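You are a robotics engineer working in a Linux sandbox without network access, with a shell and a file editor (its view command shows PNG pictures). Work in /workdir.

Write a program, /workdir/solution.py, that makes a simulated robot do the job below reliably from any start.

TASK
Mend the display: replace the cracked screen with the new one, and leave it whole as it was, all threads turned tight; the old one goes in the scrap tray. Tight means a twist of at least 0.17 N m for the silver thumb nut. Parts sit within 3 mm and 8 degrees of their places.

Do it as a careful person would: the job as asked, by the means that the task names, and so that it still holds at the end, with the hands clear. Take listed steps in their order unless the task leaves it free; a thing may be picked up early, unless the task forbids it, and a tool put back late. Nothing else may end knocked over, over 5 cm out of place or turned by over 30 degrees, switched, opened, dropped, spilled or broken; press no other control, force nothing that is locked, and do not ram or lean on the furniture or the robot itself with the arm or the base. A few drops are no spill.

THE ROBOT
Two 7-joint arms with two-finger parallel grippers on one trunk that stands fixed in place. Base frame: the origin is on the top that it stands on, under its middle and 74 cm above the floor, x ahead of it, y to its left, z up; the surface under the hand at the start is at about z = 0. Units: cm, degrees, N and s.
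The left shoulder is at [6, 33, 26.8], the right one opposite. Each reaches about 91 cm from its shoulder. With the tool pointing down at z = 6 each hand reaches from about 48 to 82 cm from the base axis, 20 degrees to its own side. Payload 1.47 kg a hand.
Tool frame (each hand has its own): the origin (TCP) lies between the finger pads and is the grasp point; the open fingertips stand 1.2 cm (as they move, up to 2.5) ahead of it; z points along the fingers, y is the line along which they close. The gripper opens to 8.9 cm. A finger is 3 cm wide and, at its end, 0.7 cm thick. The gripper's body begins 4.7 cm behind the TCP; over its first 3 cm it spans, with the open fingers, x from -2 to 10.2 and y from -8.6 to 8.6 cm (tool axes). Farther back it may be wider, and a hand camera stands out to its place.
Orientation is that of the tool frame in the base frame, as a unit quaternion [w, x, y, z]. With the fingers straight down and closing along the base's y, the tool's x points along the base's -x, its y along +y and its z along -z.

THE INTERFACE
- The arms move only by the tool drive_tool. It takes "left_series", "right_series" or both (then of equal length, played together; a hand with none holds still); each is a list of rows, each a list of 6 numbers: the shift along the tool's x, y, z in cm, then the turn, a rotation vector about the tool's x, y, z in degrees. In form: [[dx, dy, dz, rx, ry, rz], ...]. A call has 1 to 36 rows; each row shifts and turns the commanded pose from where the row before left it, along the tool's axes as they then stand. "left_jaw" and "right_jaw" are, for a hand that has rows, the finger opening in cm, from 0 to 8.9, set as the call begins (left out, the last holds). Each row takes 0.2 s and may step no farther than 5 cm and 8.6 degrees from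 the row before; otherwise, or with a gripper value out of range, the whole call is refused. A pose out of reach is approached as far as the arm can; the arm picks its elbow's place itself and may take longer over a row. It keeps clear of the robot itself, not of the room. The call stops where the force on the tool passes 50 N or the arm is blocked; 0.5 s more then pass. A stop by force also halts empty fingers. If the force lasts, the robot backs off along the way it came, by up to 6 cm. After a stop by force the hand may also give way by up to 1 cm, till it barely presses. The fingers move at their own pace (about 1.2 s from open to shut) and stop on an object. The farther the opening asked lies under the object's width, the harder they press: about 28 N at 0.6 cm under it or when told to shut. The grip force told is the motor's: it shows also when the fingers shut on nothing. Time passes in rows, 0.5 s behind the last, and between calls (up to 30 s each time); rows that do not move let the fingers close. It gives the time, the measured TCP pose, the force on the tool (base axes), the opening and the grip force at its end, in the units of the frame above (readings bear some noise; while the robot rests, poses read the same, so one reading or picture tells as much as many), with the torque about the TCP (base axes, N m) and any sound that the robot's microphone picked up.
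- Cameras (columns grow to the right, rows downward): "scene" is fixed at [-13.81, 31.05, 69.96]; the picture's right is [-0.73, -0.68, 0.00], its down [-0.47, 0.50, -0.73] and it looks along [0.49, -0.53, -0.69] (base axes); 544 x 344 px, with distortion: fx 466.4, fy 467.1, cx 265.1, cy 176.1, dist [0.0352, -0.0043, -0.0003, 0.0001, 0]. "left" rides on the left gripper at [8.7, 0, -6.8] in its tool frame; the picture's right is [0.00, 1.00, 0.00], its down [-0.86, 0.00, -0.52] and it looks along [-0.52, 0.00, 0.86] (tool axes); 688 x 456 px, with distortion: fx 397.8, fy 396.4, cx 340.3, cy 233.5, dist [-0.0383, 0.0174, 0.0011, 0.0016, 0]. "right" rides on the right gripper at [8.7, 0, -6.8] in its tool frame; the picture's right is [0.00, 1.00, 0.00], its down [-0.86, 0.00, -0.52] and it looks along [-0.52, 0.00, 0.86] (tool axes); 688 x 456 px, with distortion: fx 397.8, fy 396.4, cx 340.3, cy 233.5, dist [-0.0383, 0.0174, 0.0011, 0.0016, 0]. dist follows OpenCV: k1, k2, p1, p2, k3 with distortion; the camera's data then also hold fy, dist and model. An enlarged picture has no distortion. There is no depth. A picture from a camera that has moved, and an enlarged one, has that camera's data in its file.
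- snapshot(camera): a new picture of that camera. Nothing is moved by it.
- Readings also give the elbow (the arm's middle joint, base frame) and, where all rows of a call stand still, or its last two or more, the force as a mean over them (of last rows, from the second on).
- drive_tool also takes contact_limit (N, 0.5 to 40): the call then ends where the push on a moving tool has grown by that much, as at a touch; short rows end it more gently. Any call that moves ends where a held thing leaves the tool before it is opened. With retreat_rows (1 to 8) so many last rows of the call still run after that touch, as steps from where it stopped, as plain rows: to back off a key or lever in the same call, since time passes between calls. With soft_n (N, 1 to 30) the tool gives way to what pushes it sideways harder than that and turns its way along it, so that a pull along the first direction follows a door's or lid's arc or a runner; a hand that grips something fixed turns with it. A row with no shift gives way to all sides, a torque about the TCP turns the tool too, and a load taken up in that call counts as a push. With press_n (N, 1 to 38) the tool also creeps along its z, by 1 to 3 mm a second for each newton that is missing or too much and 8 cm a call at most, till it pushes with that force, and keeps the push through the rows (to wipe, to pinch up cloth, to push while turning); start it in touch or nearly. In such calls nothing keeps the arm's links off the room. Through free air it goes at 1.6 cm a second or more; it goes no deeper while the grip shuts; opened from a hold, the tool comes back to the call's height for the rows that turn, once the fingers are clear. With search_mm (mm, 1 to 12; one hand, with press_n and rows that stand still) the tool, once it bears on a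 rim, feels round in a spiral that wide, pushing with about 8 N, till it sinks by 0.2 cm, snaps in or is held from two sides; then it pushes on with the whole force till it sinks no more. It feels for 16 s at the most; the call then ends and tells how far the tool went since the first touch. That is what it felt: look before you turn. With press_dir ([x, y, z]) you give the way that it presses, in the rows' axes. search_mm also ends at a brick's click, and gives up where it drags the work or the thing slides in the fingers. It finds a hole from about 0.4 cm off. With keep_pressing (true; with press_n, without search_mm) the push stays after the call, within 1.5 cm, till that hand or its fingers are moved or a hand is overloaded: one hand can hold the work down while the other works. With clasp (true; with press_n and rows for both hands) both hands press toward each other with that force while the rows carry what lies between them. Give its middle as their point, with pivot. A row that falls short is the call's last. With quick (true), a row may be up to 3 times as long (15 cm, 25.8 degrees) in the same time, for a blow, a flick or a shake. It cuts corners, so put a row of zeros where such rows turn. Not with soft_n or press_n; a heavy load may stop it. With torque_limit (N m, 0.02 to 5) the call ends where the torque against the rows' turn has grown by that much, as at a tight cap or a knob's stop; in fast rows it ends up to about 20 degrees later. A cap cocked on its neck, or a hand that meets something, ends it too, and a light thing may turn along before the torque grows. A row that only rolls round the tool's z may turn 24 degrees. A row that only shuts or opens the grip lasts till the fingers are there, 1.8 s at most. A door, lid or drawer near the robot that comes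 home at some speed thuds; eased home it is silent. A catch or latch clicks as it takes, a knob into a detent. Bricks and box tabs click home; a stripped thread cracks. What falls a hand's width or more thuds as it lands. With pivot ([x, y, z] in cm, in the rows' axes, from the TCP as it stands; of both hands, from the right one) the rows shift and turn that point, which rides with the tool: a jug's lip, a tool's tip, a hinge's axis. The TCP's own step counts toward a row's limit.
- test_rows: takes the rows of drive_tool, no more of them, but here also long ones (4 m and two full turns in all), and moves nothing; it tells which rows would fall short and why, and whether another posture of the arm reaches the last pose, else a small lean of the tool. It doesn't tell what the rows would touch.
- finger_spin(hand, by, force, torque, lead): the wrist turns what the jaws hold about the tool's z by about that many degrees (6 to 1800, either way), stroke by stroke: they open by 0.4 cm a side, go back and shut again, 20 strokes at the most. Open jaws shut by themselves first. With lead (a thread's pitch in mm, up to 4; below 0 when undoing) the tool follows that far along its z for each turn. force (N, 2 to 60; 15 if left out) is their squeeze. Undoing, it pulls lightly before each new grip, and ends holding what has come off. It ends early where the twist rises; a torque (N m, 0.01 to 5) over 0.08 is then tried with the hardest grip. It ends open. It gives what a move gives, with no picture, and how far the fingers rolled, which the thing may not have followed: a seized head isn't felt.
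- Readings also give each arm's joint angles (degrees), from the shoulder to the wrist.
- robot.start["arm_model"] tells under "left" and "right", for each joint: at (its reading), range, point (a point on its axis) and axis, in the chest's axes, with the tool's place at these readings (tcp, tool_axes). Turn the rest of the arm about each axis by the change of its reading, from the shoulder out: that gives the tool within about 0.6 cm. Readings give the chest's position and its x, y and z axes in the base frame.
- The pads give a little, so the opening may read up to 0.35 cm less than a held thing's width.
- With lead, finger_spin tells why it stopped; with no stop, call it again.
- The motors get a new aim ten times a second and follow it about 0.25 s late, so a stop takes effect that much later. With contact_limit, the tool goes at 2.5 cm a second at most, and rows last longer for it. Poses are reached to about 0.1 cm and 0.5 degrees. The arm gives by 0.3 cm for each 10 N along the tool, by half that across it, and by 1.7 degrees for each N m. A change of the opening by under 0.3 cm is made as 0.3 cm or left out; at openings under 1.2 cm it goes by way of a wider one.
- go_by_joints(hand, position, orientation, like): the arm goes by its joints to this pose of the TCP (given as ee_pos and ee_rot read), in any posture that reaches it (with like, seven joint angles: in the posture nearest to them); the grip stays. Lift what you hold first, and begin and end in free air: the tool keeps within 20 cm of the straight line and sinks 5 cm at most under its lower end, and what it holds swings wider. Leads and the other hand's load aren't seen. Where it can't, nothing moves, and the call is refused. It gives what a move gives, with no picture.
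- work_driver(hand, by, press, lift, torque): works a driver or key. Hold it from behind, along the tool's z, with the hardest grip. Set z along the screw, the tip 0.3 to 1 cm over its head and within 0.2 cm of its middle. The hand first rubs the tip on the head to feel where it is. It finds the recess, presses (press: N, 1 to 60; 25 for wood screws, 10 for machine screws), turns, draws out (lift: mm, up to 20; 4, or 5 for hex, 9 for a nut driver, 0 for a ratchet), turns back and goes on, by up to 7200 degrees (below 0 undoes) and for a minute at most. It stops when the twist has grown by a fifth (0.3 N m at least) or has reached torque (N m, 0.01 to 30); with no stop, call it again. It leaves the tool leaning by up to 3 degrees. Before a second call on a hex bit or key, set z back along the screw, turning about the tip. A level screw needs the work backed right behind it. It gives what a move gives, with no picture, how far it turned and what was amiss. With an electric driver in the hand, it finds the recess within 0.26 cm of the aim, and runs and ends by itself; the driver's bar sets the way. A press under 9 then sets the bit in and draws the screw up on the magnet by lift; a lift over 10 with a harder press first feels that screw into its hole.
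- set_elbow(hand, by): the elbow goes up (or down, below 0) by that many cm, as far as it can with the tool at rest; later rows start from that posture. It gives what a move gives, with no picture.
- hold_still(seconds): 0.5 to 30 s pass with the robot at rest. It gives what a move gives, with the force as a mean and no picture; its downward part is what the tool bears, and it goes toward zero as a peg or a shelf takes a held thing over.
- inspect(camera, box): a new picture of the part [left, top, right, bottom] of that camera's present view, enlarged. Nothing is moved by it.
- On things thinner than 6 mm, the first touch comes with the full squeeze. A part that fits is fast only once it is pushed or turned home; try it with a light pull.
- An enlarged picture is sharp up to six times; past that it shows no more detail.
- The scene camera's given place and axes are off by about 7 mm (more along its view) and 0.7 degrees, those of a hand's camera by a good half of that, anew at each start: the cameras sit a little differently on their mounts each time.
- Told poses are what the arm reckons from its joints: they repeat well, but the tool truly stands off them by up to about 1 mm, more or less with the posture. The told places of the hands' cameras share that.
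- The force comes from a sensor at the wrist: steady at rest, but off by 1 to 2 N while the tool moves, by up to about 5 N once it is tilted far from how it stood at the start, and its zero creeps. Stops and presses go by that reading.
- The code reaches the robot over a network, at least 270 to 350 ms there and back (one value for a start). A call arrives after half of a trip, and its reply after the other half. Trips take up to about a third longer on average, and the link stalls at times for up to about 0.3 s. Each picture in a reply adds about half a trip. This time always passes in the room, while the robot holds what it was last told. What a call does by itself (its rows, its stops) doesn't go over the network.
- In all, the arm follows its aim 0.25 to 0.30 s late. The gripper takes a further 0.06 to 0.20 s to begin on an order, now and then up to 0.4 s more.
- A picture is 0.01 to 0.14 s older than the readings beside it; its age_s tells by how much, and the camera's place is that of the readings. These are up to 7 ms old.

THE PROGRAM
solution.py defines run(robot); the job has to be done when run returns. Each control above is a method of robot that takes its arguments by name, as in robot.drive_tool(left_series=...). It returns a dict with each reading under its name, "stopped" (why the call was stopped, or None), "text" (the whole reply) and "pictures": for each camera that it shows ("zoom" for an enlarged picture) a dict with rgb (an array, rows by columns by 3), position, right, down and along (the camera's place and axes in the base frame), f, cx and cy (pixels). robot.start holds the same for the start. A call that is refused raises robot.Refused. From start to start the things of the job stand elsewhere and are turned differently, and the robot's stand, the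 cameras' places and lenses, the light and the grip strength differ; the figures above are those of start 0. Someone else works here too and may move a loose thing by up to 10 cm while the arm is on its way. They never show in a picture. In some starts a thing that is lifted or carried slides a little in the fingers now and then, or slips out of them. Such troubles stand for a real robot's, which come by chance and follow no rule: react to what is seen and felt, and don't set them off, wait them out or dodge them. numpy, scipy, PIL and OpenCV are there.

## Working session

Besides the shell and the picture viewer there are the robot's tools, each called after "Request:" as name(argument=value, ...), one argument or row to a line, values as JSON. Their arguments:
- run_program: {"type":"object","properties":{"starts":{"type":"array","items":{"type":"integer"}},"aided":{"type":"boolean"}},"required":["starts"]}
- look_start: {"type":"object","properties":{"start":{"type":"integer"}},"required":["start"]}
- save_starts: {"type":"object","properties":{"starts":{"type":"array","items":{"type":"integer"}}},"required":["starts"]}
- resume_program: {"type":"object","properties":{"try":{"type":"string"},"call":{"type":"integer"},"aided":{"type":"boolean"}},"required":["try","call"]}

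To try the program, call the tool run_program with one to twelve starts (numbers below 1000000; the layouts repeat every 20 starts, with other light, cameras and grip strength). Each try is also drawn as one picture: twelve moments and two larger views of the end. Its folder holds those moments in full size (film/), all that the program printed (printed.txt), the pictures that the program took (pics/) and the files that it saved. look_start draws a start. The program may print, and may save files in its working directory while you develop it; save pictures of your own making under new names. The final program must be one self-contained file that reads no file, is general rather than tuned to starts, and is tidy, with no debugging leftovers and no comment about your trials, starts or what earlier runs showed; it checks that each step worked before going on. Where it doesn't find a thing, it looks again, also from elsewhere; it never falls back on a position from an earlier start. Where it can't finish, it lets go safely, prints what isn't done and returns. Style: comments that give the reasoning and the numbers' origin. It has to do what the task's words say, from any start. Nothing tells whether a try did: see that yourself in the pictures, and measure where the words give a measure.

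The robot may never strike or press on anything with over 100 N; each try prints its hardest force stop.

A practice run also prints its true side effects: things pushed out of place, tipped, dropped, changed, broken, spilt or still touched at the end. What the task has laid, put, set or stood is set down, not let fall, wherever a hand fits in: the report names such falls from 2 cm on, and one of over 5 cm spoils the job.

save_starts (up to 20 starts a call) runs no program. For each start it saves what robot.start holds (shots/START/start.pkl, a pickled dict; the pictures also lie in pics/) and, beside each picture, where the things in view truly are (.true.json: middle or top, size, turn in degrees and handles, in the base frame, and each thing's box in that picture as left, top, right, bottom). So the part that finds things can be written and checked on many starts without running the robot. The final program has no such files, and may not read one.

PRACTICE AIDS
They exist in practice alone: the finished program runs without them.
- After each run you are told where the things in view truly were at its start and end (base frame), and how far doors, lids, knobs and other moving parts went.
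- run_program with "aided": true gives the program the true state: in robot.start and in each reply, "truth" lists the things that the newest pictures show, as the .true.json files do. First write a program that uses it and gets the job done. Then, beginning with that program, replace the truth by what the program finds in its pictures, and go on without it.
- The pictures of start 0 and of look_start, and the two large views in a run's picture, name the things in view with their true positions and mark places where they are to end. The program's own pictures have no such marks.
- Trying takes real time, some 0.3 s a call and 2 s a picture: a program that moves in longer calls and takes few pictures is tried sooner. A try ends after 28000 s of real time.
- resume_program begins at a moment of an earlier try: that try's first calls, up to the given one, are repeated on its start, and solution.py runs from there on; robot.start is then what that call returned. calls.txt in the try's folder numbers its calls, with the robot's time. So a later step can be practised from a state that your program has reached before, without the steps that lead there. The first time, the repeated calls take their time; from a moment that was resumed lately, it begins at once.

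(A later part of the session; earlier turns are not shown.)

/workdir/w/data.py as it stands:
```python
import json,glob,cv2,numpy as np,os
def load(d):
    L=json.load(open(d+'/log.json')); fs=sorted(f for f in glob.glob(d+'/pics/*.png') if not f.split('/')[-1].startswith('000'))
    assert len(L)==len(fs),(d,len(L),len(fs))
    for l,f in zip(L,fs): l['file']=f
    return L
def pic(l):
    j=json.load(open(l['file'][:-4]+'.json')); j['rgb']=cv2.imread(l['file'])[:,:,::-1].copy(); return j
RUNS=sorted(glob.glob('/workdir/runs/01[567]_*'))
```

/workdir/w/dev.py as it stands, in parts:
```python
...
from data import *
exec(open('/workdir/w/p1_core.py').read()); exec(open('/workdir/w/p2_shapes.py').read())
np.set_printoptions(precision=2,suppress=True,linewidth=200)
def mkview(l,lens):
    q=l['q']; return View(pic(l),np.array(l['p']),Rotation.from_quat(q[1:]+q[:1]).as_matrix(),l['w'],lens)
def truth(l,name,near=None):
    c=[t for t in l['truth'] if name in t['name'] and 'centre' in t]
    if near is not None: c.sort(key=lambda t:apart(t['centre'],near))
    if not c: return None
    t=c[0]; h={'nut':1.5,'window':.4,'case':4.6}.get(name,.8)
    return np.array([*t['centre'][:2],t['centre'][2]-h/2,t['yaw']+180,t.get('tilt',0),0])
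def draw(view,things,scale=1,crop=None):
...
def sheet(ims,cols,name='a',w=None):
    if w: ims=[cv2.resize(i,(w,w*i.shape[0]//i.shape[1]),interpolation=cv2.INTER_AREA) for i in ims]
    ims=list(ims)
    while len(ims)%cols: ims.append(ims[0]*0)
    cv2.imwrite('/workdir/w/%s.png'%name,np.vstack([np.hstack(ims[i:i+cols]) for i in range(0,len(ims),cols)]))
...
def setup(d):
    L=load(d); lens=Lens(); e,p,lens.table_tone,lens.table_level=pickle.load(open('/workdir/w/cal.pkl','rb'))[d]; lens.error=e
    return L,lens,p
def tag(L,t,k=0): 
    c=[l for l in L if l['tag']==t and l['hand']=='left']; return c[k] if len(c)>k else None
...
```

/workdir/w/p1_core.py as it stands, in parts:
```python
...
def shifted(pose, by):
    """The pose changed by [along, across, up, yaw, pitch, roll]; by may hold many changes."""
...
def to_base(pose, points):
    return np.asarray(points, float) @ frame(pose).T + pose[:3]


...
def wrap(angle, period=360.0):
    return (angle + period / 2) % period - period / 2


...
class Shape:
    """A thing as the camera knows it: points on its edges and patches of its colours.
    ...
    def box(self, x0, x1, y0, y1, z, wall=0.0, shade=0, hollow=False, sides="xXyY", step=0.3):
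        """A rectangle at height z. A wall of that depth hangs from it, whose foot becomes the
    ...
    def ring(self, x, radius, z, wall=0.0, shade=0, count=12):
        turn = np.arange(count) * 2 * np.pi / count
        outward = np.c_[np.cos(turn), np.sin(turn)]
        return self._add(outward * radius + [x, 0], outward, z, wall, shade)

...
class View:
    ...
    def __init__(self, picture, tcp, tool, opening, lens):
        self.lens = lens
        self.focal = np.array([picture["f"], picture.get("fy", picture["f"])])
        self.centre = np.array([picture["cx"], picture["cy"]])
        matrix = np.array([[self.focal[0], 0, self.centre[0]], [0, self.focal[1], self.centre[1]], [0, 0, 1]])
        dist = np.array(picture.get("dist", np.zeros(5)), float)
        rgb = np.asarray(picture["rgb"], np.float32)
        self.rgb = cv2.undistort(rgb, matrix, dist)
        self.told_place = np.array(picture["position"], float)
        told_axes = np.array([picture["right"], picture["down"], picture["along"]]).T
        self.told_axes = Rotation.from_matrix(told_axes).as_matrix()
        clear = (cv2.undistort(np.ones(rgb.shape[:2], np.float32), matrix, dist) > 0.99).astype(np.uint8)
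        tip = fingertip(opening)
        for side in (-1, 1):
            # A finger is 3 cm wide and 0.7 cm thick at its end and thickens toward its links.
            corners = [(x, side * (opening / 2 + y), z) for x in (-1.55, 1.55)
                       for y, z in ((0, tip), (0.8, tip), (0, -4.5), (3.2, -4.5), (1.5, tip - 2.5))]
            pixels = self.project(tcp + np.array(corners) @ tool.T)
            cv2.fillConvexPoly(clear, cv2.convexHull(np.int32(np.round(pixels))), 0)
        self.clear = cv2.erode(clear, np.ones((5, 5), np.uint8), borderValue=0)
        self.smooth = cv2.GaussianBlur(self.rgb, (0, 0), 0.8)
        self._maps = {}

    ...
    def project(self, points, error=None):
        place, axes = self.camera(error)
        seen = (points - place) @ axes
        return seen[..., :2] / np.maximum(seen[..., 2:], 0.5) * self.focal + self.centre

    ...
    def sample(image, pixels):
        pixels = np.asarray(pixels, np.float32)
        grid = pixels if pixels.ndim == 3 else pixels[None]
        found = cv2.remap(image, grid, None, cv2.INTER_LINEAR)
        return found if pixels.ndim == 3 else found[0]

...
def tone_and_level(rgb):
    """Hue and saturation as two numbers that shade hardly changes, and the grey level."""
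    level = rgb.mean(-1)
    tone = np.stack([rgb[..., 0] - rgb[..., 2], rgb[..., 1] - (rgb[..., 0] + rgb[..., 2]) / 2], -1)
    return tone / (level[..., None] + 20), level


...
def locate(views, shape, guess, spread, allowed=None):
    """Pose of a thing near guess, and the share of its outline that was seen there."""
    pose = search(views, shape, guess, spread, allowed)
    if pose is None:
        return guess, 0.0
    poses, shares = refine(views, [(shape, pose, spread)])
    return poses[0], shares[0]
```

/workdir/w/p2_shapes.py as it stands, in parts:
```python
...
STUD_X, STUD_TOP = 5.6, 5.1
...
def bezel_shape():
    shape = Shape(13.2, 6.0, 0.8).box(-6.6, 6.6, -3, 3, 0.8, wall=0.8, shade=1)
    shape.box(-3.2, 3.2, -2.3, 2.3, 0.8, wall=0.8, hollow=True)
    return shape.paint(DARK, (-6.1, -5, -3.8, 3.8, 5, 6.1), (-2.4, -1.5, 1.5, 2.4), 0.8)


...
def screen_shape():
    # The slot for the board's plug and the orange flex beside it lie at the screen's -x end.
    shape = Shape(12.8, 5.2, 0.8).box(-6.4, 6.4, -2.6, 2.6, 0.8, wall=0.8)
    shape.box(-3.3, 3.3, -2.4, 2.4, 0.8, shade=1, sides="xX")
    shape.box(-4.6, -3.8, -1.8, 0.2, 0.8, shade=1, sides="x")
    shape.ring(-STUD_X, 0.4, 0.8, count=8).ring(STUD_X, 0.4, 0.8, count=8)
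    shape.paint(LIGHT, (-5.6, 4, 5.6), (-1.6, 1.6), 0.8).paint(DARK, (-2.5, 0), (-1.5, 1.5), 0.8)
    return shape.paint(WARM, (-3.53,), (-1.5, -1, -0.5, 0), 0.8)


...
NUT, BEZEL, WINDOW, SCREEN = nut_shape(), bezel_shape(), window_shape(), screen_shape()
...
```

View /workdir/w/a.png

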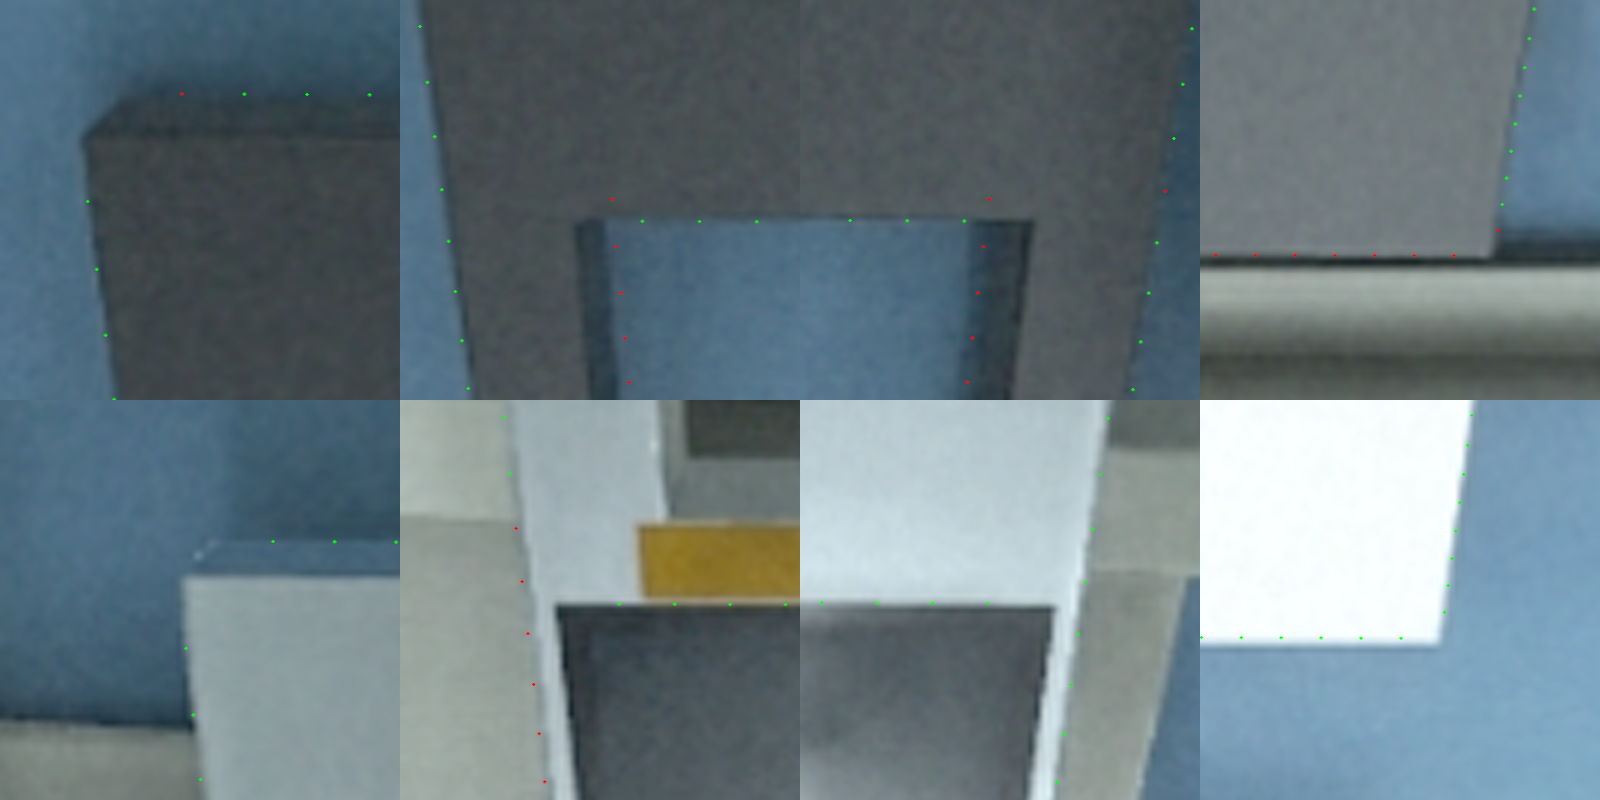

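```bash
cd /workdir/w; python - <<'E'
s=open('p2_shapes.py').read()
s=s.replace("""    shape.box(-3.2, 3.2, -2.3, 2.3, 0.8, wall=0.8, hollow=True)
""","""    shape.box(-3.2, 3.2, -2.3, 2.3, 0.8, wall=0.8, hollow=True, step=0.4)
    shape.ring(-STUD_X, 0.35, 0.8).ring(STUD_X, 0.35, 0.8)
""")
s=s.replace("""    shape = Shape(12.8, 5.2, 0.8).box(-6.4, 6.4, -2.6, 2.6, 0.8, wall=0.8)
""","""    # Its frame's sides and bevel mirror the table, so only the top face counts.
    shape = Shape(12.8, 5.2, 0.8).box(-6.39, 6.39, -2.58, 2.58, 0.8)
""").replace("box(-4.6, -3.8, -1.8","box(-4.65, -3.8, -1.8").replace("0.4, 0.8, count=8","0.37, 0.8, count=8")
open('p2_shapes.py','w').write(s)
s=open('p1_core.py').read()
s=s.replace("for y, z in ((0, tip), (0.8, tip), (0, -4.5), (3.2, -4.5), (1.5, tip - 2.5))]","for y, z in ((0, tip - 0.1), (0.6, tip - 0.1), (0, -4.5), (1.4, -4.5), (1.0, tip - 2.0))]").replace("for x in (-1.55, 1.55)","for x in (-1.5, 1.5)")
open('p1_core.py','w').write(s)
E
cat > t8.py <<'E'
from dev import *
rng=np.random.default_rng(1)
def test(shape,t,k,spread,tn):
    E=[];Q=[];ims=[];T=time.time()
    for d in RUNS:
        L,lens,p=setup(d); l=tag(L,t,k)
        if l is None or l['w']<shape.size[1]-.4: continue
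        g=truth(l,tn,l['p'])
        if g is None or g[4]>2: continue
        if tn=='nut': g[3]=90
        g[4]=0; g[3]=Rotation.from_quat(l['q'][1:]+l['q'][:1]).as_euler('ZYX',degrees=True)[0]+180
        v=mkview(l,lens); r,q=locate([v],shape,shifted(g,rng.uniform(-.6,.6,6)*spread*[1,0,1,0,0,0]),spread)
        e=r-g; e[3]=wrap(e[3]); e[:2]-=(p-truth(L[0],'case'))[:2]
        E.append(e);Q.append(q); ims.append((np.abs(e[:3]).max(),draw(v,[(shape,r)])))
    E=np.array(E); print('%-18s n%d'%(t,len(E)),'mean',E.mean(0)[:5],'sd',E.std(0)[:5],'max',np.abs(E).max(0)[:5],'share %.2f %.2f'%(min(Q),np.median(Q)),'%.1fs'%((time.time()-T)/len(E)))
    return max(ims,key=lambda a:a[0])[1]
S=np.array([1,.2,1.2,1,4,0.]); N=np.array([1,.2,1,0,8,0.])
ims=[test(NUT,t,0,N,'nut') for t in ('nut off','nut lifted','nut over stud')]
for sh,n in ((BEZEL,'bezel'),(WINDOW,'window'),(SCREEN,'new')):
    ims+=[test(sh,n+' lifted',0,S,n),test(sh,n+' over' if n!='new' else 'cracked lifted',0,S,n if n!='new' else 'cracked'),test(sh,n+' over studs',0,S,n)]
sheet(ims,3)
E
python t8.py
```

```text
nut off            n22 mean [-0.01  0.12 -0.1   0.   -0.68] sd [0.03 0.12 0.1  0.   0.86] max [0.06 0.34 0.29 0.   2.29] share 0.91 1.00 0.2s
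nut lifted         n17 mean [ 0.    0.11 -0.06  0.   -0.65] sd [0.04 0.11 0.08 0.   0.65] max [0.07 0.3  0.21 0.   2.17] share 0.97 1.00 0.3s
nut over stud      n17 mean [ 0.01  0.13 -0.08  0.   -0.77] sd [0.04 0.08 0.06 0.   0.58] max [0.08 0.24 0.2  0.   1.6 ] share 0.94 1.00 0.3s
bezel lifted       n22 mean [-0.   -0.01 -0.03  0.02 -0.09] sd [0.04 0.03 0.05 0.3  0.69] max [0.08 0.06 0.16 0.95 2.37] share 0.57 0.74 0.3s
bezel over         n21 mean [-0.02 -0.   -0.01  0.06 -0.15] sd [0.04 0.04 0.06 0.32 0.3 ] max [0.08 0.07 0.11 0.94 0.59] share 0.67 0.72 0.3s
bezel over studs   n17 mean [-0.    0.01 -0.01 -0.21 -0.18] sd [0.03 0.03 0.05 0.25 0.39] max [0.08 0.06 0.13 0.7  1.15] share 0.56 0.74 0.3s
window lifted      n22 mean [-0.01 -0.67 -0.56 -0.07 -0.77] sd [0.12 0.36 0.35 0.43 0.8 ] max [0.28 1.24 1.64 0.82 2.13] share 0.62 0.68 0.3s
window over        n22 mean [-0.01 -0.   -0.02  0.11  0.06] sd [0.04 0.08 0.04 0.31 0.35] max [0.1  0.22 0.1  0.86 1.02] share 0.74 0.91 0.3s
window over studs  n17 mean [ 0.03 -0.5  -0.7  -0.28 -0.61] sd [0.15 0.49 0.48 0.39 0.98] max [0.28 1.05 1.72 1.07 2.63] share 0.59 0.70 0.3s
new lifted         n19 mean [ 0.01 -0.01  0.03 -0.12  0.  ] sd [0.03 0.03 0.03 0.22 0.15] max [0.06 0.06 0.09 0.61 0.45] share 0.89 0.94 0.3s
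cracked lifted     n22 mean [ 0.   -0.05  0.05 -0.03  0.2 ] sd [0.04 0.05 0.03 0.3  0.22] max [0.08 0.16 0.13 0.75 0.82] share 0.82 0.95 0.3s
new over studs     n18 mean [-0.01 -0.04  0.04 -0.08  0.27] sd [0.03 0.03 0.03 0.28 0.18] max [0.06 0.08 0.11 0.75 0.52] share 0.88 0.97 0.4s
```

View /workdir/w/a.png

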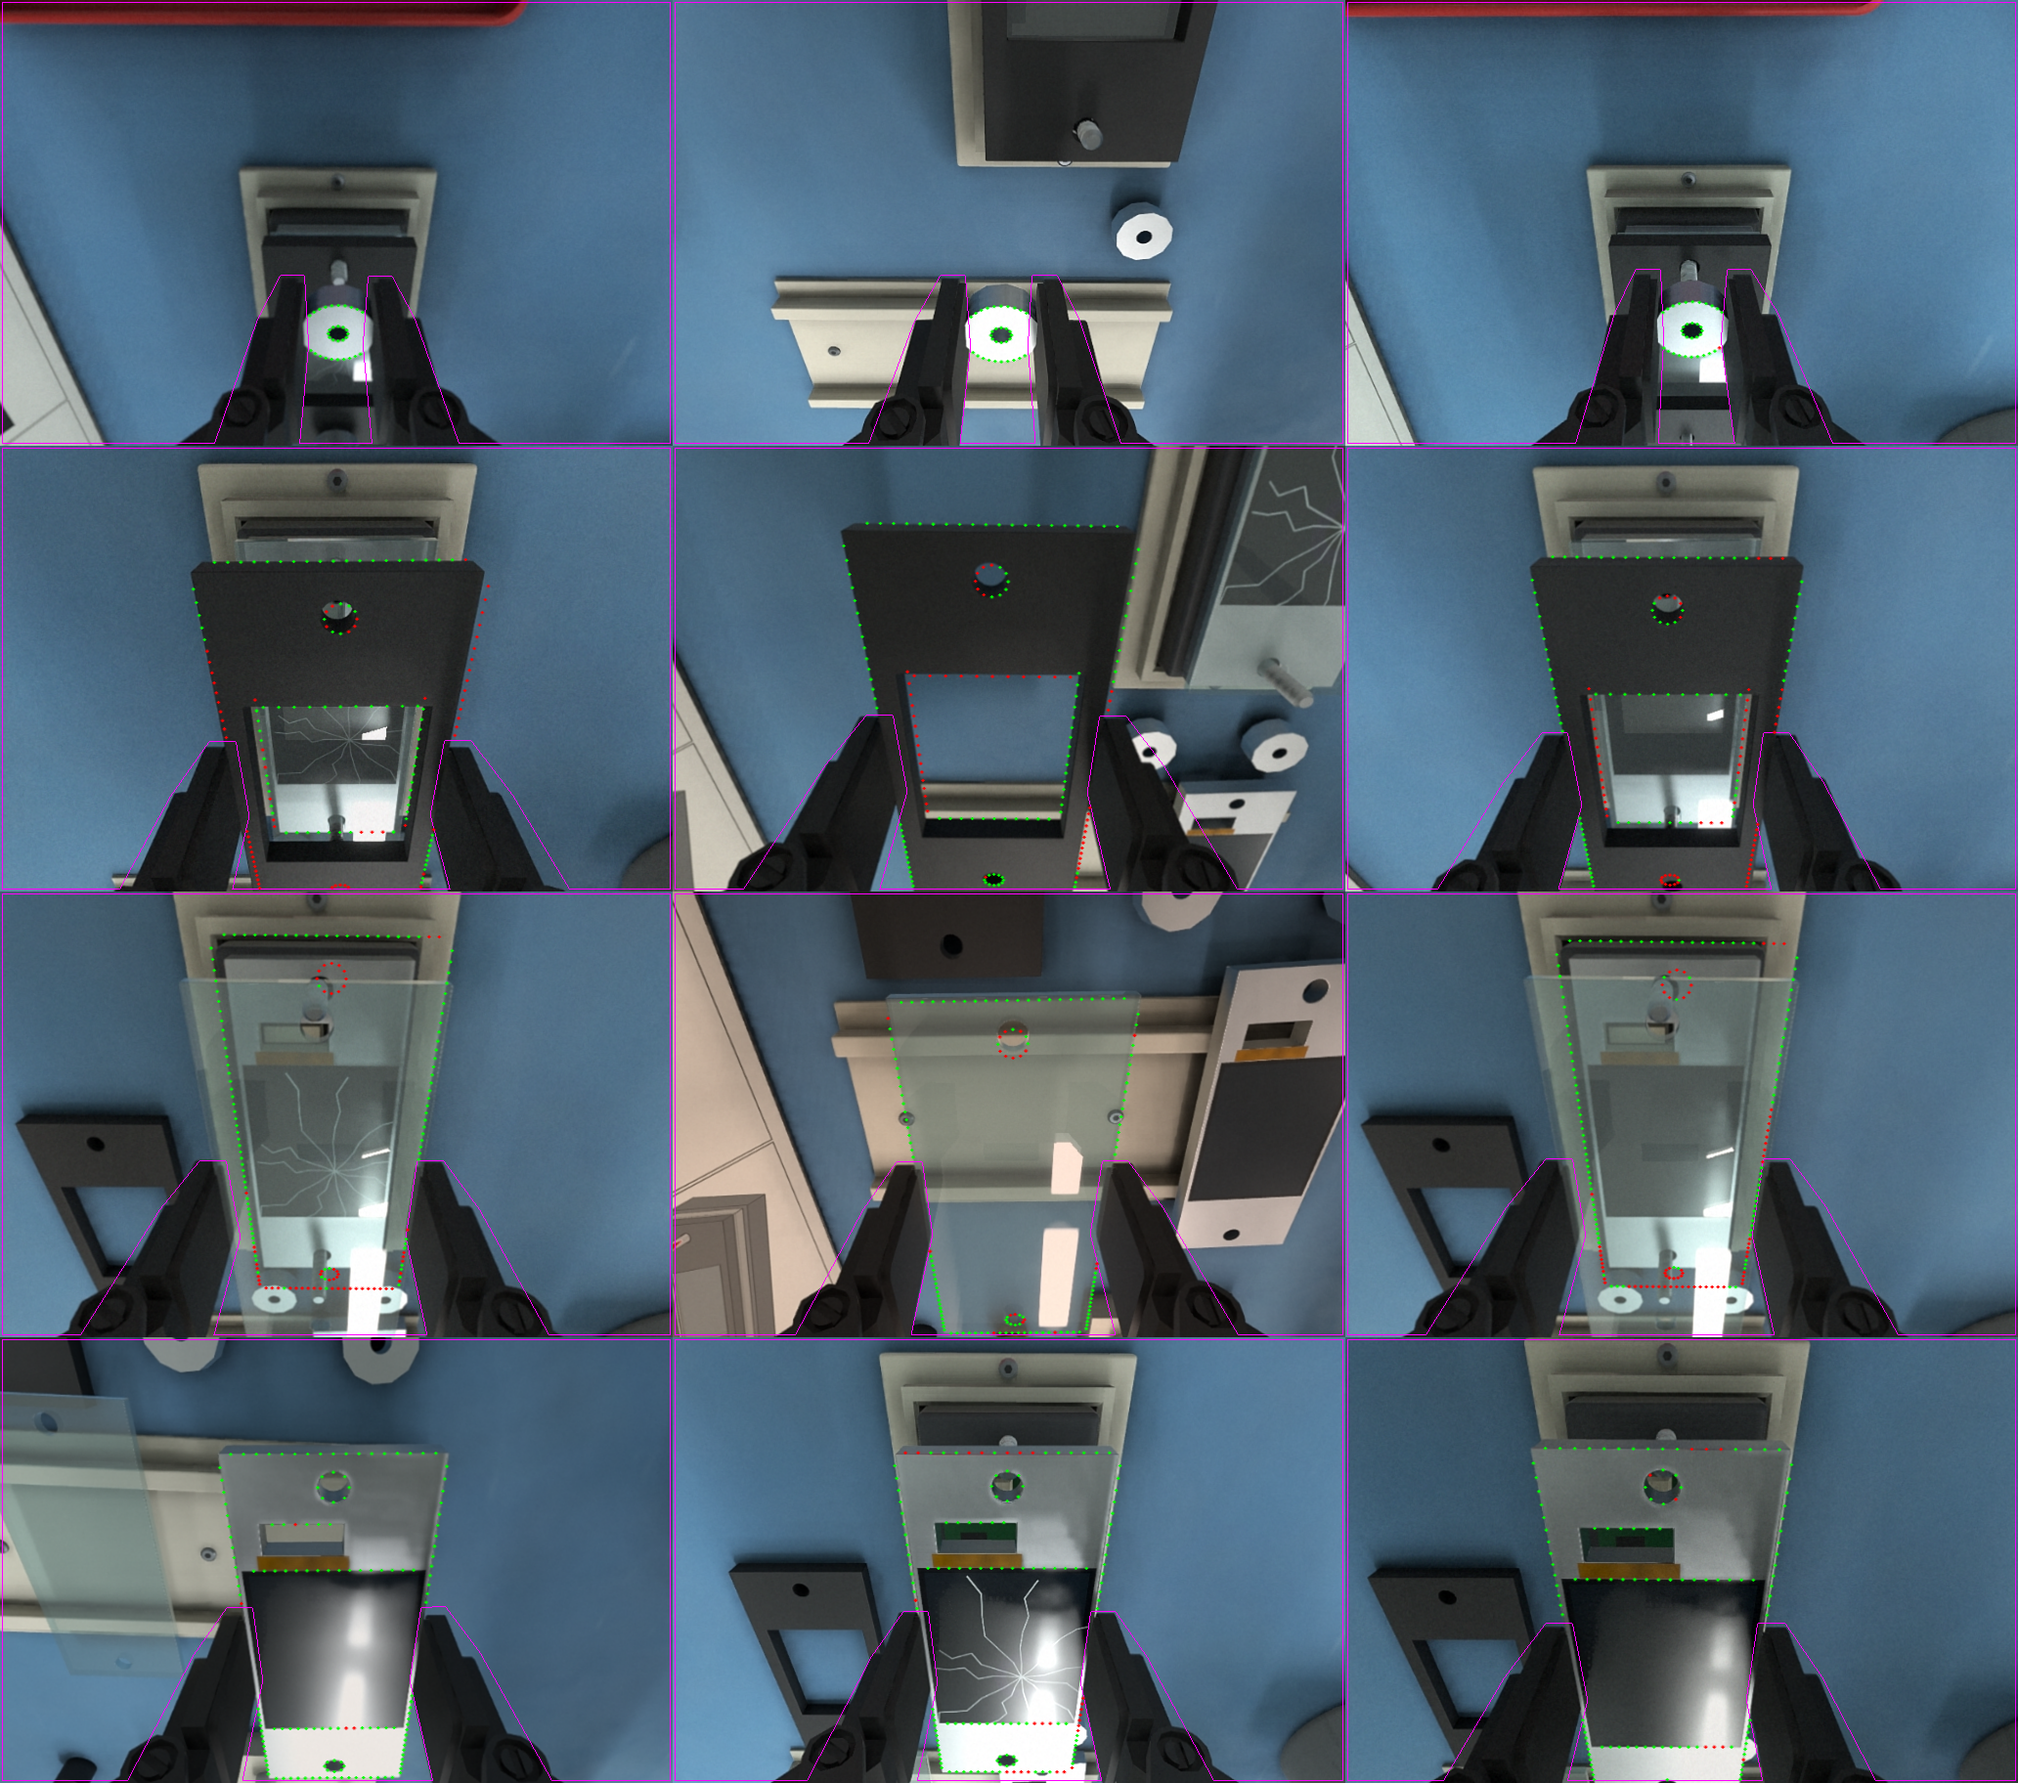

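```bash
cd /workdir/w; cat > t9.py <<'E'
from dev import *
ims=[]
for d in (RUNS[2],RUNS[5],RUNS[11],RUNS[8],RUNS[20]):
    L,lens,p=setup(d)
    v=mkview(L[5],lens)
    tb=np.median(v.sample(v.smooth,v.project(to_base(p,[[x,y,0] for x in (-5,0,5) for y in (-7,7)]))),0)
    gr=np.median(v.sample(v.smooth,v.project(to_base(p,[[-5.6+x,y,5.7] for x in (-.6,.6) for y in (-.5,.5)]))),0)
    n=np.cross(tb,gr); n/=np.linalg.norm(n); n*=np.sign(n[1]); print(tb,gr,n)
    for l in (tag(L,'window high'),tag(L,'window lifted'),tag(L,'window over'),tag(L,'cracked high')):
        v=mkview(l,lens); g=cv2.GaussianBlur(v.rgb@n.astype(np.float32),(0,0),1.2)
        ims.append(np.uint8(np.clip(80+g*10,0,255)))
sheet(ims,4,w=480)
E
python t9.py
```

```text
[ 79.38 106.77 127.99] [141.36 142.68 137.57] [-0.4   0.81 -0.43]
[ 72.03 113.32 145.23] [134.11 154.83 159.9 ] [-0.44  0.8  -0.41]
[ 70.13 100.75 122.19] [129.68 138.41 135.89] [-0.41  0.81 -0.43]
[ 68.05  93.71 114.51] [125.29 128.81 126.04] [-0.41  0.81 -0.42]
[ 77.18 108.4  135.31] [138.41 145.05 144.59] [-0.42  0.81 -0.41]
```

View /workdir/w/a.png

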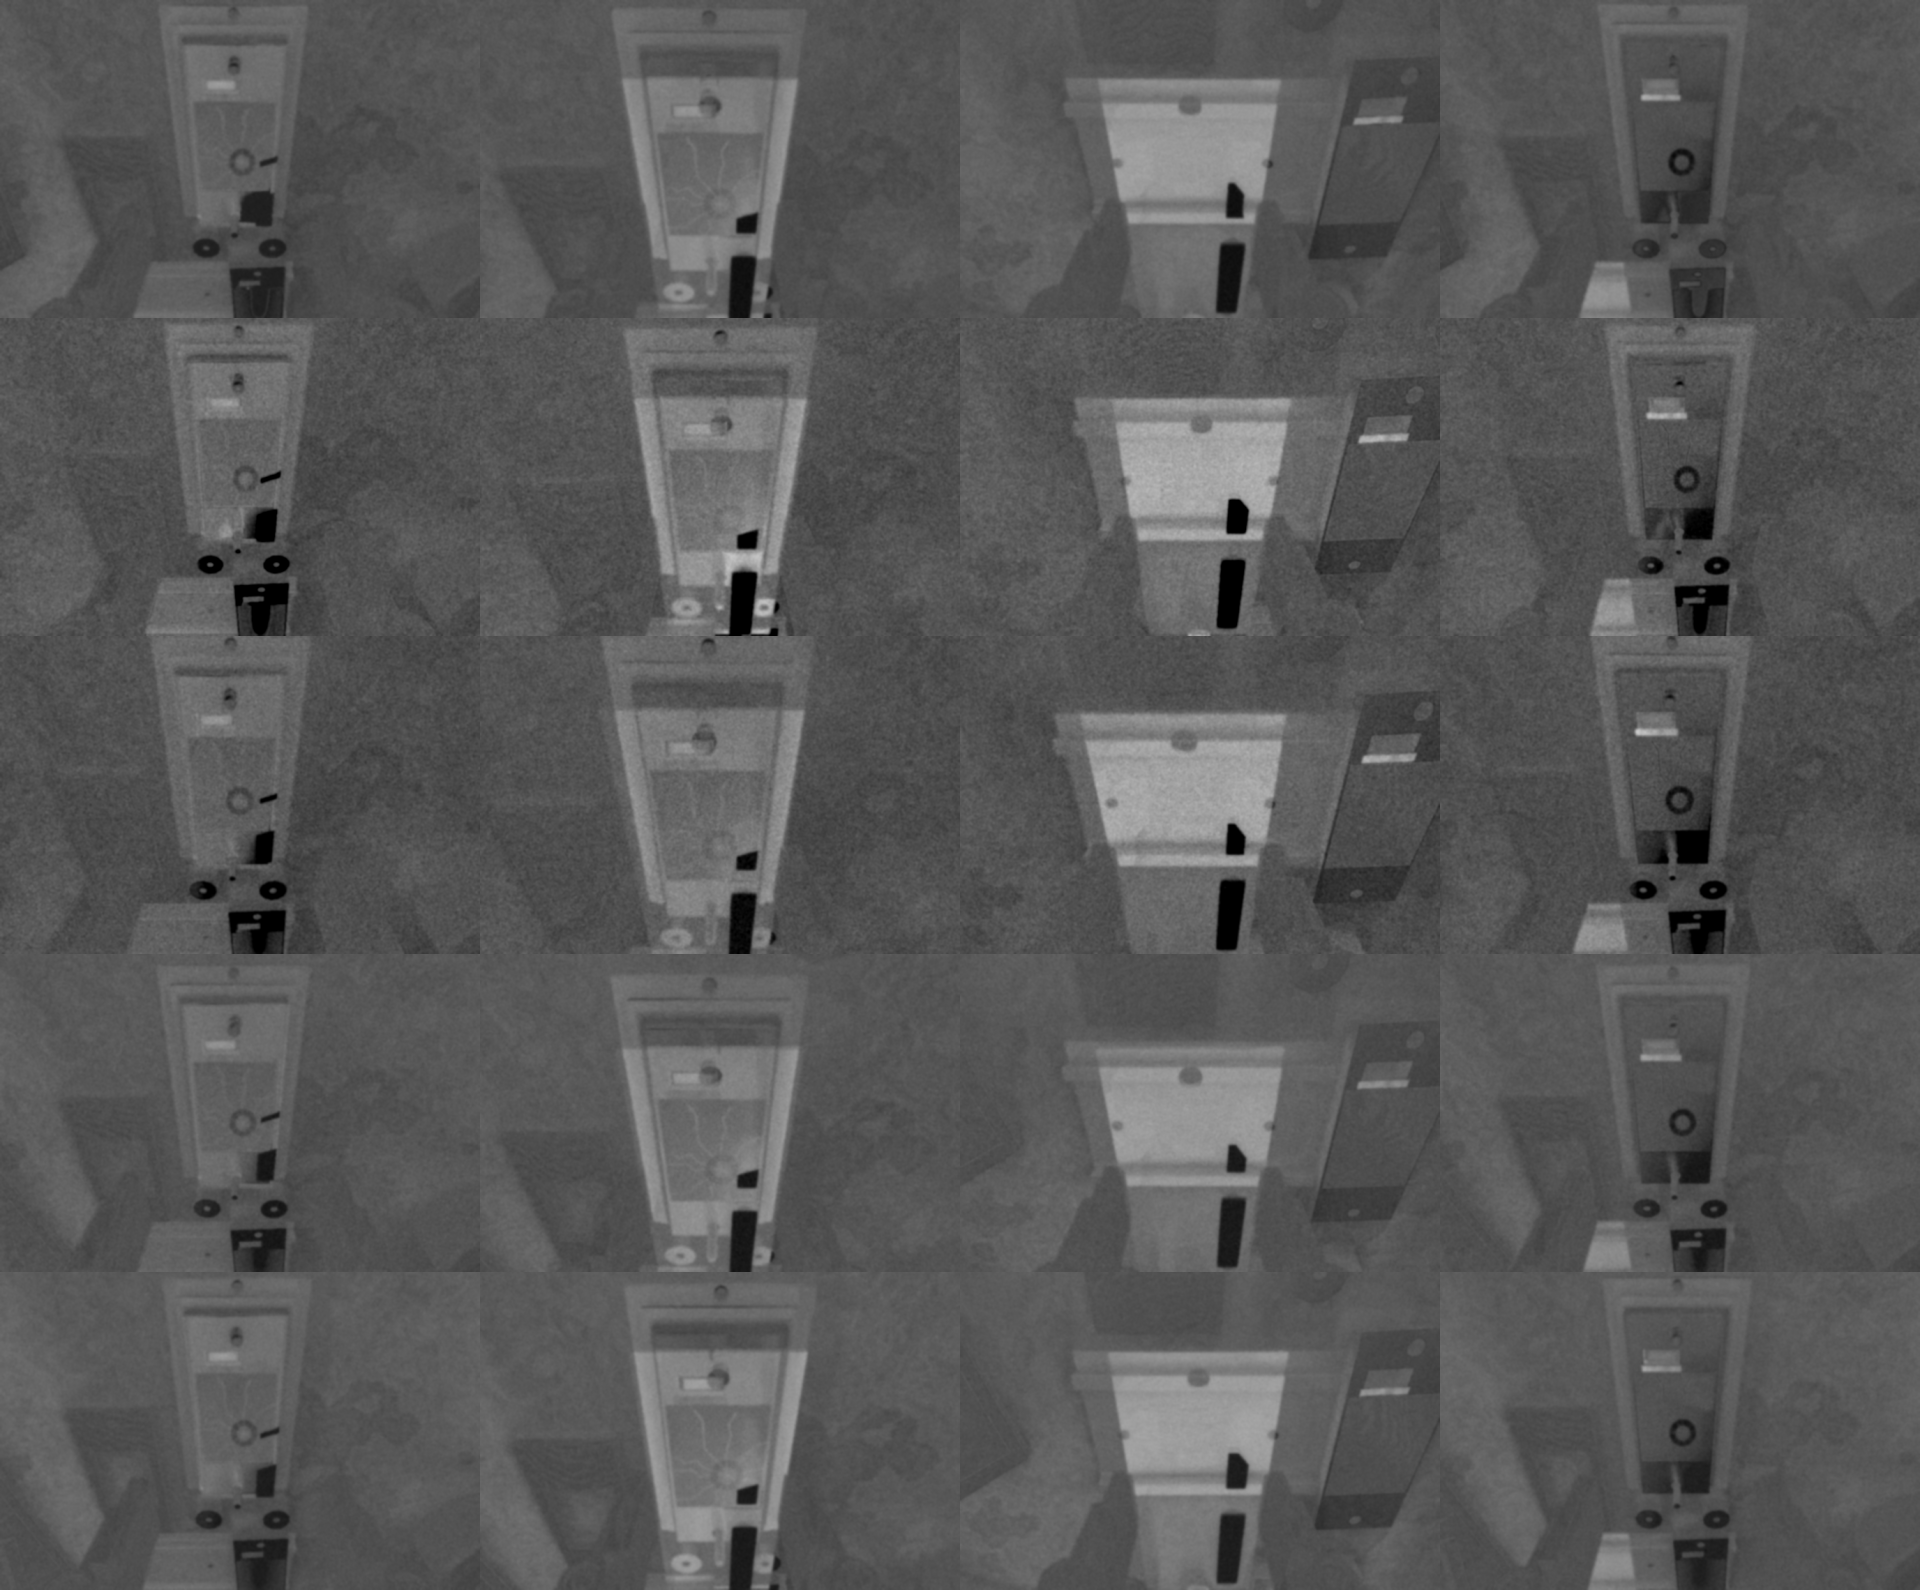

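```bash
cd /workdir/w; cat > t9.py <<'E'
from dev import *
R={}
for d in RUNS:
    L,lens,p=setup(d)
    def g(l,pose,pts,name):
        if l is None or pose is None: return
        v=mkview(l,lens); t,_=tone_and_level(cv2.GaussianBlur(v.rgb,(0,0),2)); 
        R.setdefault(name,[]).append(100*(np.median(v.sample(t[...,1].copy(),v.project(to_base(pose,pts))))-lens.table_tone[1]))
    grid=lambda xs,ys,z:[[x,y,z] for x in xs for y in ys]
    l=tag(L,'window high',1); w=l and truth(l,'window')
    g(l,w,grid([-2,0,2],[-2,0],.4),'w on beige'); g(l,w,grid([5.5,6],[-2,-1,1],.4),'w on table');  g(l,w,grid([-2,0,2],[5,6,7],0),'beige'); g(l,w,grid([-2,0,2],[-9,-8],0),'table')
    l=tag(L,'window high',0)
    g(l,p,grid([-2,0,2],[-2,0],3.4),'w on glass'); g(l,p,grid([-6,-5],[1,2],3.4),'w on frame')
    l=tag(L,'cracked high',0)
    g(l,p,grid([-2,0,2],[-2,0],3.),'glass'); g(l,p,grid([-6,-5],[1,2],3.),'frame')
    g(tag(L,'bezel high'),p,grid([-6,-5,5],[-2,2],4.2),'bezel')
    g(tag(L,'case before new'),p,grid([-3,1,3],[-2,2],2.2),'pcb')
for k,a in R.items(): print('%-12s'%k,np.percentile(a,[0,20,50,80,100]))
E
python t9.py
```

```text
w on beige   [5.2  5.52 5.88 6.51 7.13]
w on table   [1.85 2.59 2.78 3.03 3.3 ]
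beige        [0.38 0.91 1.3  1.93 3.06]
table        [-0.49  0.71  0.97  1.25  1.41]
w on glass   [0.04 1.29 1.52 1.98 2.76]
w on frame   [0.93 2.13 2.49 3.04 3.63]
glass        [-2.15 -1.08 -0.78 -0.55  0.2 ]
frame        [-1.6  -0.44 -0.03  0.5   1.45]
bezel        [-2.9  -1.67 -1.17 -0.53 -0.05]
pcb          [28.64 29.69 30.62 31.7  35.64]
```

```bash
cd /workdir/w; python - <<'E'
import pickle
s=pickle.load(open('/workdir/shots/8/start.pkl','rb'))
print([k for k in s]); print(s['arm_model']['left']); print(s['chest position'],s['chest axes'])
for i in range(20):
    s=pickle.load(open(f'/workdir/shots/{i}/start.pkl','rb')); print(i,s['left_ee_pos'],s['right_ee_pos'],s['chest position'],s['chest axes'][0],s['right_joint angles'])
E
grep -h "span\|strokes" ../runs/017_*/printed.txt | sort | uniq -c | sort -rn | head -20; grep -h '!!' ../runs/017_start1[45]/printed.txt | cut -c1-260 | head -20
```

```text
['stopped', 'text', 't', 'left_ee_pos', 'left_ee_rot', 'left_wrist_force', 'left_wrist_torque', 'left_grip_width', 'left_gripper_force', 'left_joint angles', 'left_elbow', 'right_ee_pos', 'right_ee_rot', 'right_wrist_force', 'right_wrist_torque', 'right_grip_width', 'right_gripper_force', 'right_joint angles', 'right_elbow', 'chest position', 'chest axes', 'pictures', 'arm_model']
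{'at': [44.84, 5.25, 5.06, 99.98, -0.47, 74.84, -130.01], 'range': [[-175.0, 175.0], [-116.0, 118.0], [-175.0, 175.0], [-3.0, 181.0], [-175.0, 175.0], [-95.0, 178.0], [-175.0, 175.0]], 'point': [[6.0, 33.0, 0.0], [6.0, 33.0, 0.0], [7.9, 31.11, 29.18], [11.27, 27.11, 28.7], [33.87, 0.27, 27.2], [33.87, 0.27, 27.2], [38.75, -5.54, 17.49]], 'axis': [[0.0, 0.0, -1.0], [0.7052, 0.709, 0.0], [-0.0649, 0.0645, -0.9958], [0.7647, 0.6444, -0.0081], [-0.6202, 0.7393, 0.2623], [0.7661, 0.6428, -0.0001], [0.0006, -0.0005, 1.0]], 'slides': [False, False, False, False, False, False, False], 'tcp': [38.74, -5.53, 2.51], 'tool_axes': [[-1.0, 0.0002, 0.0006], [0.0002, 1.0, 0.0005], [-0.0006, 0.0005, -1.0]]}
[0.01, -0.0, 26.79] [[1.0, 0.0004, 0.0], [-0.0004, 1.0, 0.0], [0.0, 0.0, 1.0]]
0 [38.92, -4.56, 29.37] [28.11, -36.76, 28.11] [-0.0, -0.0, 26.8] [1.0, 0.0004, 0.0] [-52.9, -61.2, 26.4, 147.3, 23.1, 91.1, 141.0]
1 [46.29, -0.69, 35.01] [31.58, -33.88, 24.85] [0.0, -0.02, 26.8] [1.0, 0.0, 0.0] [-62.4, -65.1, 40.5, 147.5, 36.0, 90.9, 138.0]
2 [46.06, -4.62, 25.21] [35.27, -45.34, 27.68] [-0.02, -0.01, 26.8] [1.0, 0.0004, 0.0] [-62.7, -38.0, 30.9, 137.1, 18.9, 77.4, 138.3]
3 [46.28, -1.8, 26.75] [25.3, -38.74, 31.79] [-0.0, 0.0, 26.8] [1.0, 0.0, 0.0] [-55.1, -61.9, 20.0, 143.0, 17.7, 97.1, 136.9]
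4 [45.87, -5.84, 22.41] [28.59, -36.44, 25.32] [0.01, 0.01, 26.8] [1.0, 0.0, 0.0] [-55.2, -63.3, 30.9, 151.3, 27.5, 88.4, 139.3]
5 [38.54, -6.96, 31.52] [40.46, -50.07, 25.73] [-0.02, 0.0, 26.81] [1.0, 0.0, 0.0] [-68.4, -22.4, 36.8, 129.5, 14.2, 69.2, 141.5]
6 [46.24, -1.46, 34.44] [26.09, -38.27, 29.62] [0.0, 0.02, 26.79] [1.0, 0.0004, 0.0] [-54.1, -62.6, 22.2, 146.5, 19.7, 93.9, 137.9]
7 [38.44, -7.49, 33.09] [34.53, -40.77, 31.57] [0.0, 0.01, 26.82] [1.0, 0.0004, 0.0] [-55.8, -42.6, 28.0, 133.6, 18.7, 85.8, 144.0]
8 [38.73, -5.52, 29.29] [44.57, -46.25, 30.41] [0.01, -0.0, 26.79] [1.0, 0.0004, 0.0] [-69.6, -20.0, 43.3, 118.5, 14.0, 76.7, 148.6]
9 [38.66, -6.19, 30.47] [26.02, -38.29, 29.47] [-0.0, -0.0, 26.81] [1.0, 0.0004, 0.0] [-54.2, -62.8, 22.2, 146.8, 19.7, 93.9, 137.8]
10 [46.2, -3.18, 35.38] [28.51, -40.06, 32.92] [0.0, -0.0, 26.81] [1.0, 0.0, 0.0] [-57.5, -54.5, 22.9, 137.8, 18.5, 94.3, 137.6]
11 [46.23, -2.2, 32.03] [33.41, -36.17, 35.46] [0.01, 0.0, 26.8] [1.0, 0.0004, 0.0] [-86.6, -65.4, 38.0, 126.0, 36.4, 109.4, 125.3]
12 [45.69, -7.48, 26.95] [26.83, -37.71, 28.26] [0.01, -0.0, 26.8] [1.0, 0.0004, 0.0] [-54.6, -63.0, 24.9, 148.1, 22.0, 92.4, 138.2]
13 [46.23, -1.94, 32.87] [29.05, -36.06, 27.88] [0.0, -0.01, 26.82] [1.0, 0.0004, 0.0] [-64.1, -66.1, 33.4, 145.8, 30.4, 95.4, 134.0]
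14 [46.16, -2.96, 25.52] [25.36, -38.75, 27.12] [0.01, 0.0, 26.8] [1.0, 0.0, 0.0] [-52.0, -64.2, 21.4, 151.6, 19.3, 90.8, 137.9]
15 [51.89, -2.84, 25.17] [35.14, -44.28, 35.44] [0.01, -0.01, 26.82] [1.0, 0.0004, 0.0] [-55.0, -35.8, 23.2, 124.9, 13.4, 88.6, 143.9]
16 [38.82, -5.38, 33.1] [26.81, -37.8, 32.08] [0.0, 0.01, 26.8] [1.0, 0.0004, 0.0] [-57.9, -61.5, 23.5, 141.2, 20.9, 97.6, 136.8]
17 [38.97, -3.75, 28.65] [28.97, -36.07, 25.64] [-0.0, 0.02, 26.79] [1.0, 0.0004, 0.0] [-53.8, -62.1, 30.8, 150.4, 26.9, 88.1, 140.8]
18 [38.95, -3.94, 28.69] [37.2, -38.32, 30.87] [-0.01, -0.01, 26.81] [1.0, 0.0004, 0.0] [-87.5, -60.7, 46.5, 129.1, 39.7, 99.0, 127.2]
19 [38.89, -4.68, 30.78] [30.53, -34.8, 28.98] [0.01, 0.0, 26.8] [1.0, 0.0004, 0.0] [-61.4, -62.7, 34.1, 142.5, 29.9, 94.8, 138.6]
     23 span -120 165
      1 span -45 150
      1   strokes 8 270 -9.099999999999994
      1   strokes 8 270 -8.599999999999994
      1   strokes 8 270 -8.200000000000017
      1   strokes 8 270 -7.699999999999989
      1   strokes 8 270 -7.0
      1   strokes 8 270 -6.100000000000023
      1   strokes 8 270 -5.3999999999999915
      1   strokes 8 270 -16.39999999999999
      1   strokes 8 270 -12.700000000000003
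      1   strokes 8 270 -12.199999999999989
      1   strokes 8 270 -11.599999999999994
      1   strokes 8 270 -10.599999999999994
      1   strokes 7 270 -247.10000000000002
      1   strokes 7 270 -246.5
      1   strokes 7 270 -244.7
      1   strokes 11 180 -163.8
    !! t232 ['stopped in row 6 (left hand): the held thing left the tool; the commanded pose is now the measured one'] [32.46 -6.94  3.23] 4.96
    !! t305 ['stopped in row 6 (left hand): the held thing left the tool; the commanded pose is now the measured one'] [20.5   5.48  6.25] 4.12
    !! t327 ['stopped in row 6 (left hand): the held thing left the tool; the commanded pose is now the measured one'] [22.54 -9.88  8.23] 3.84
    !! t383 ['stopped in row 7 (left hand): the held thing left the tool; the commanded pose is now the measured one'] [ 28.87 -16.91   7.68] 4.52
```

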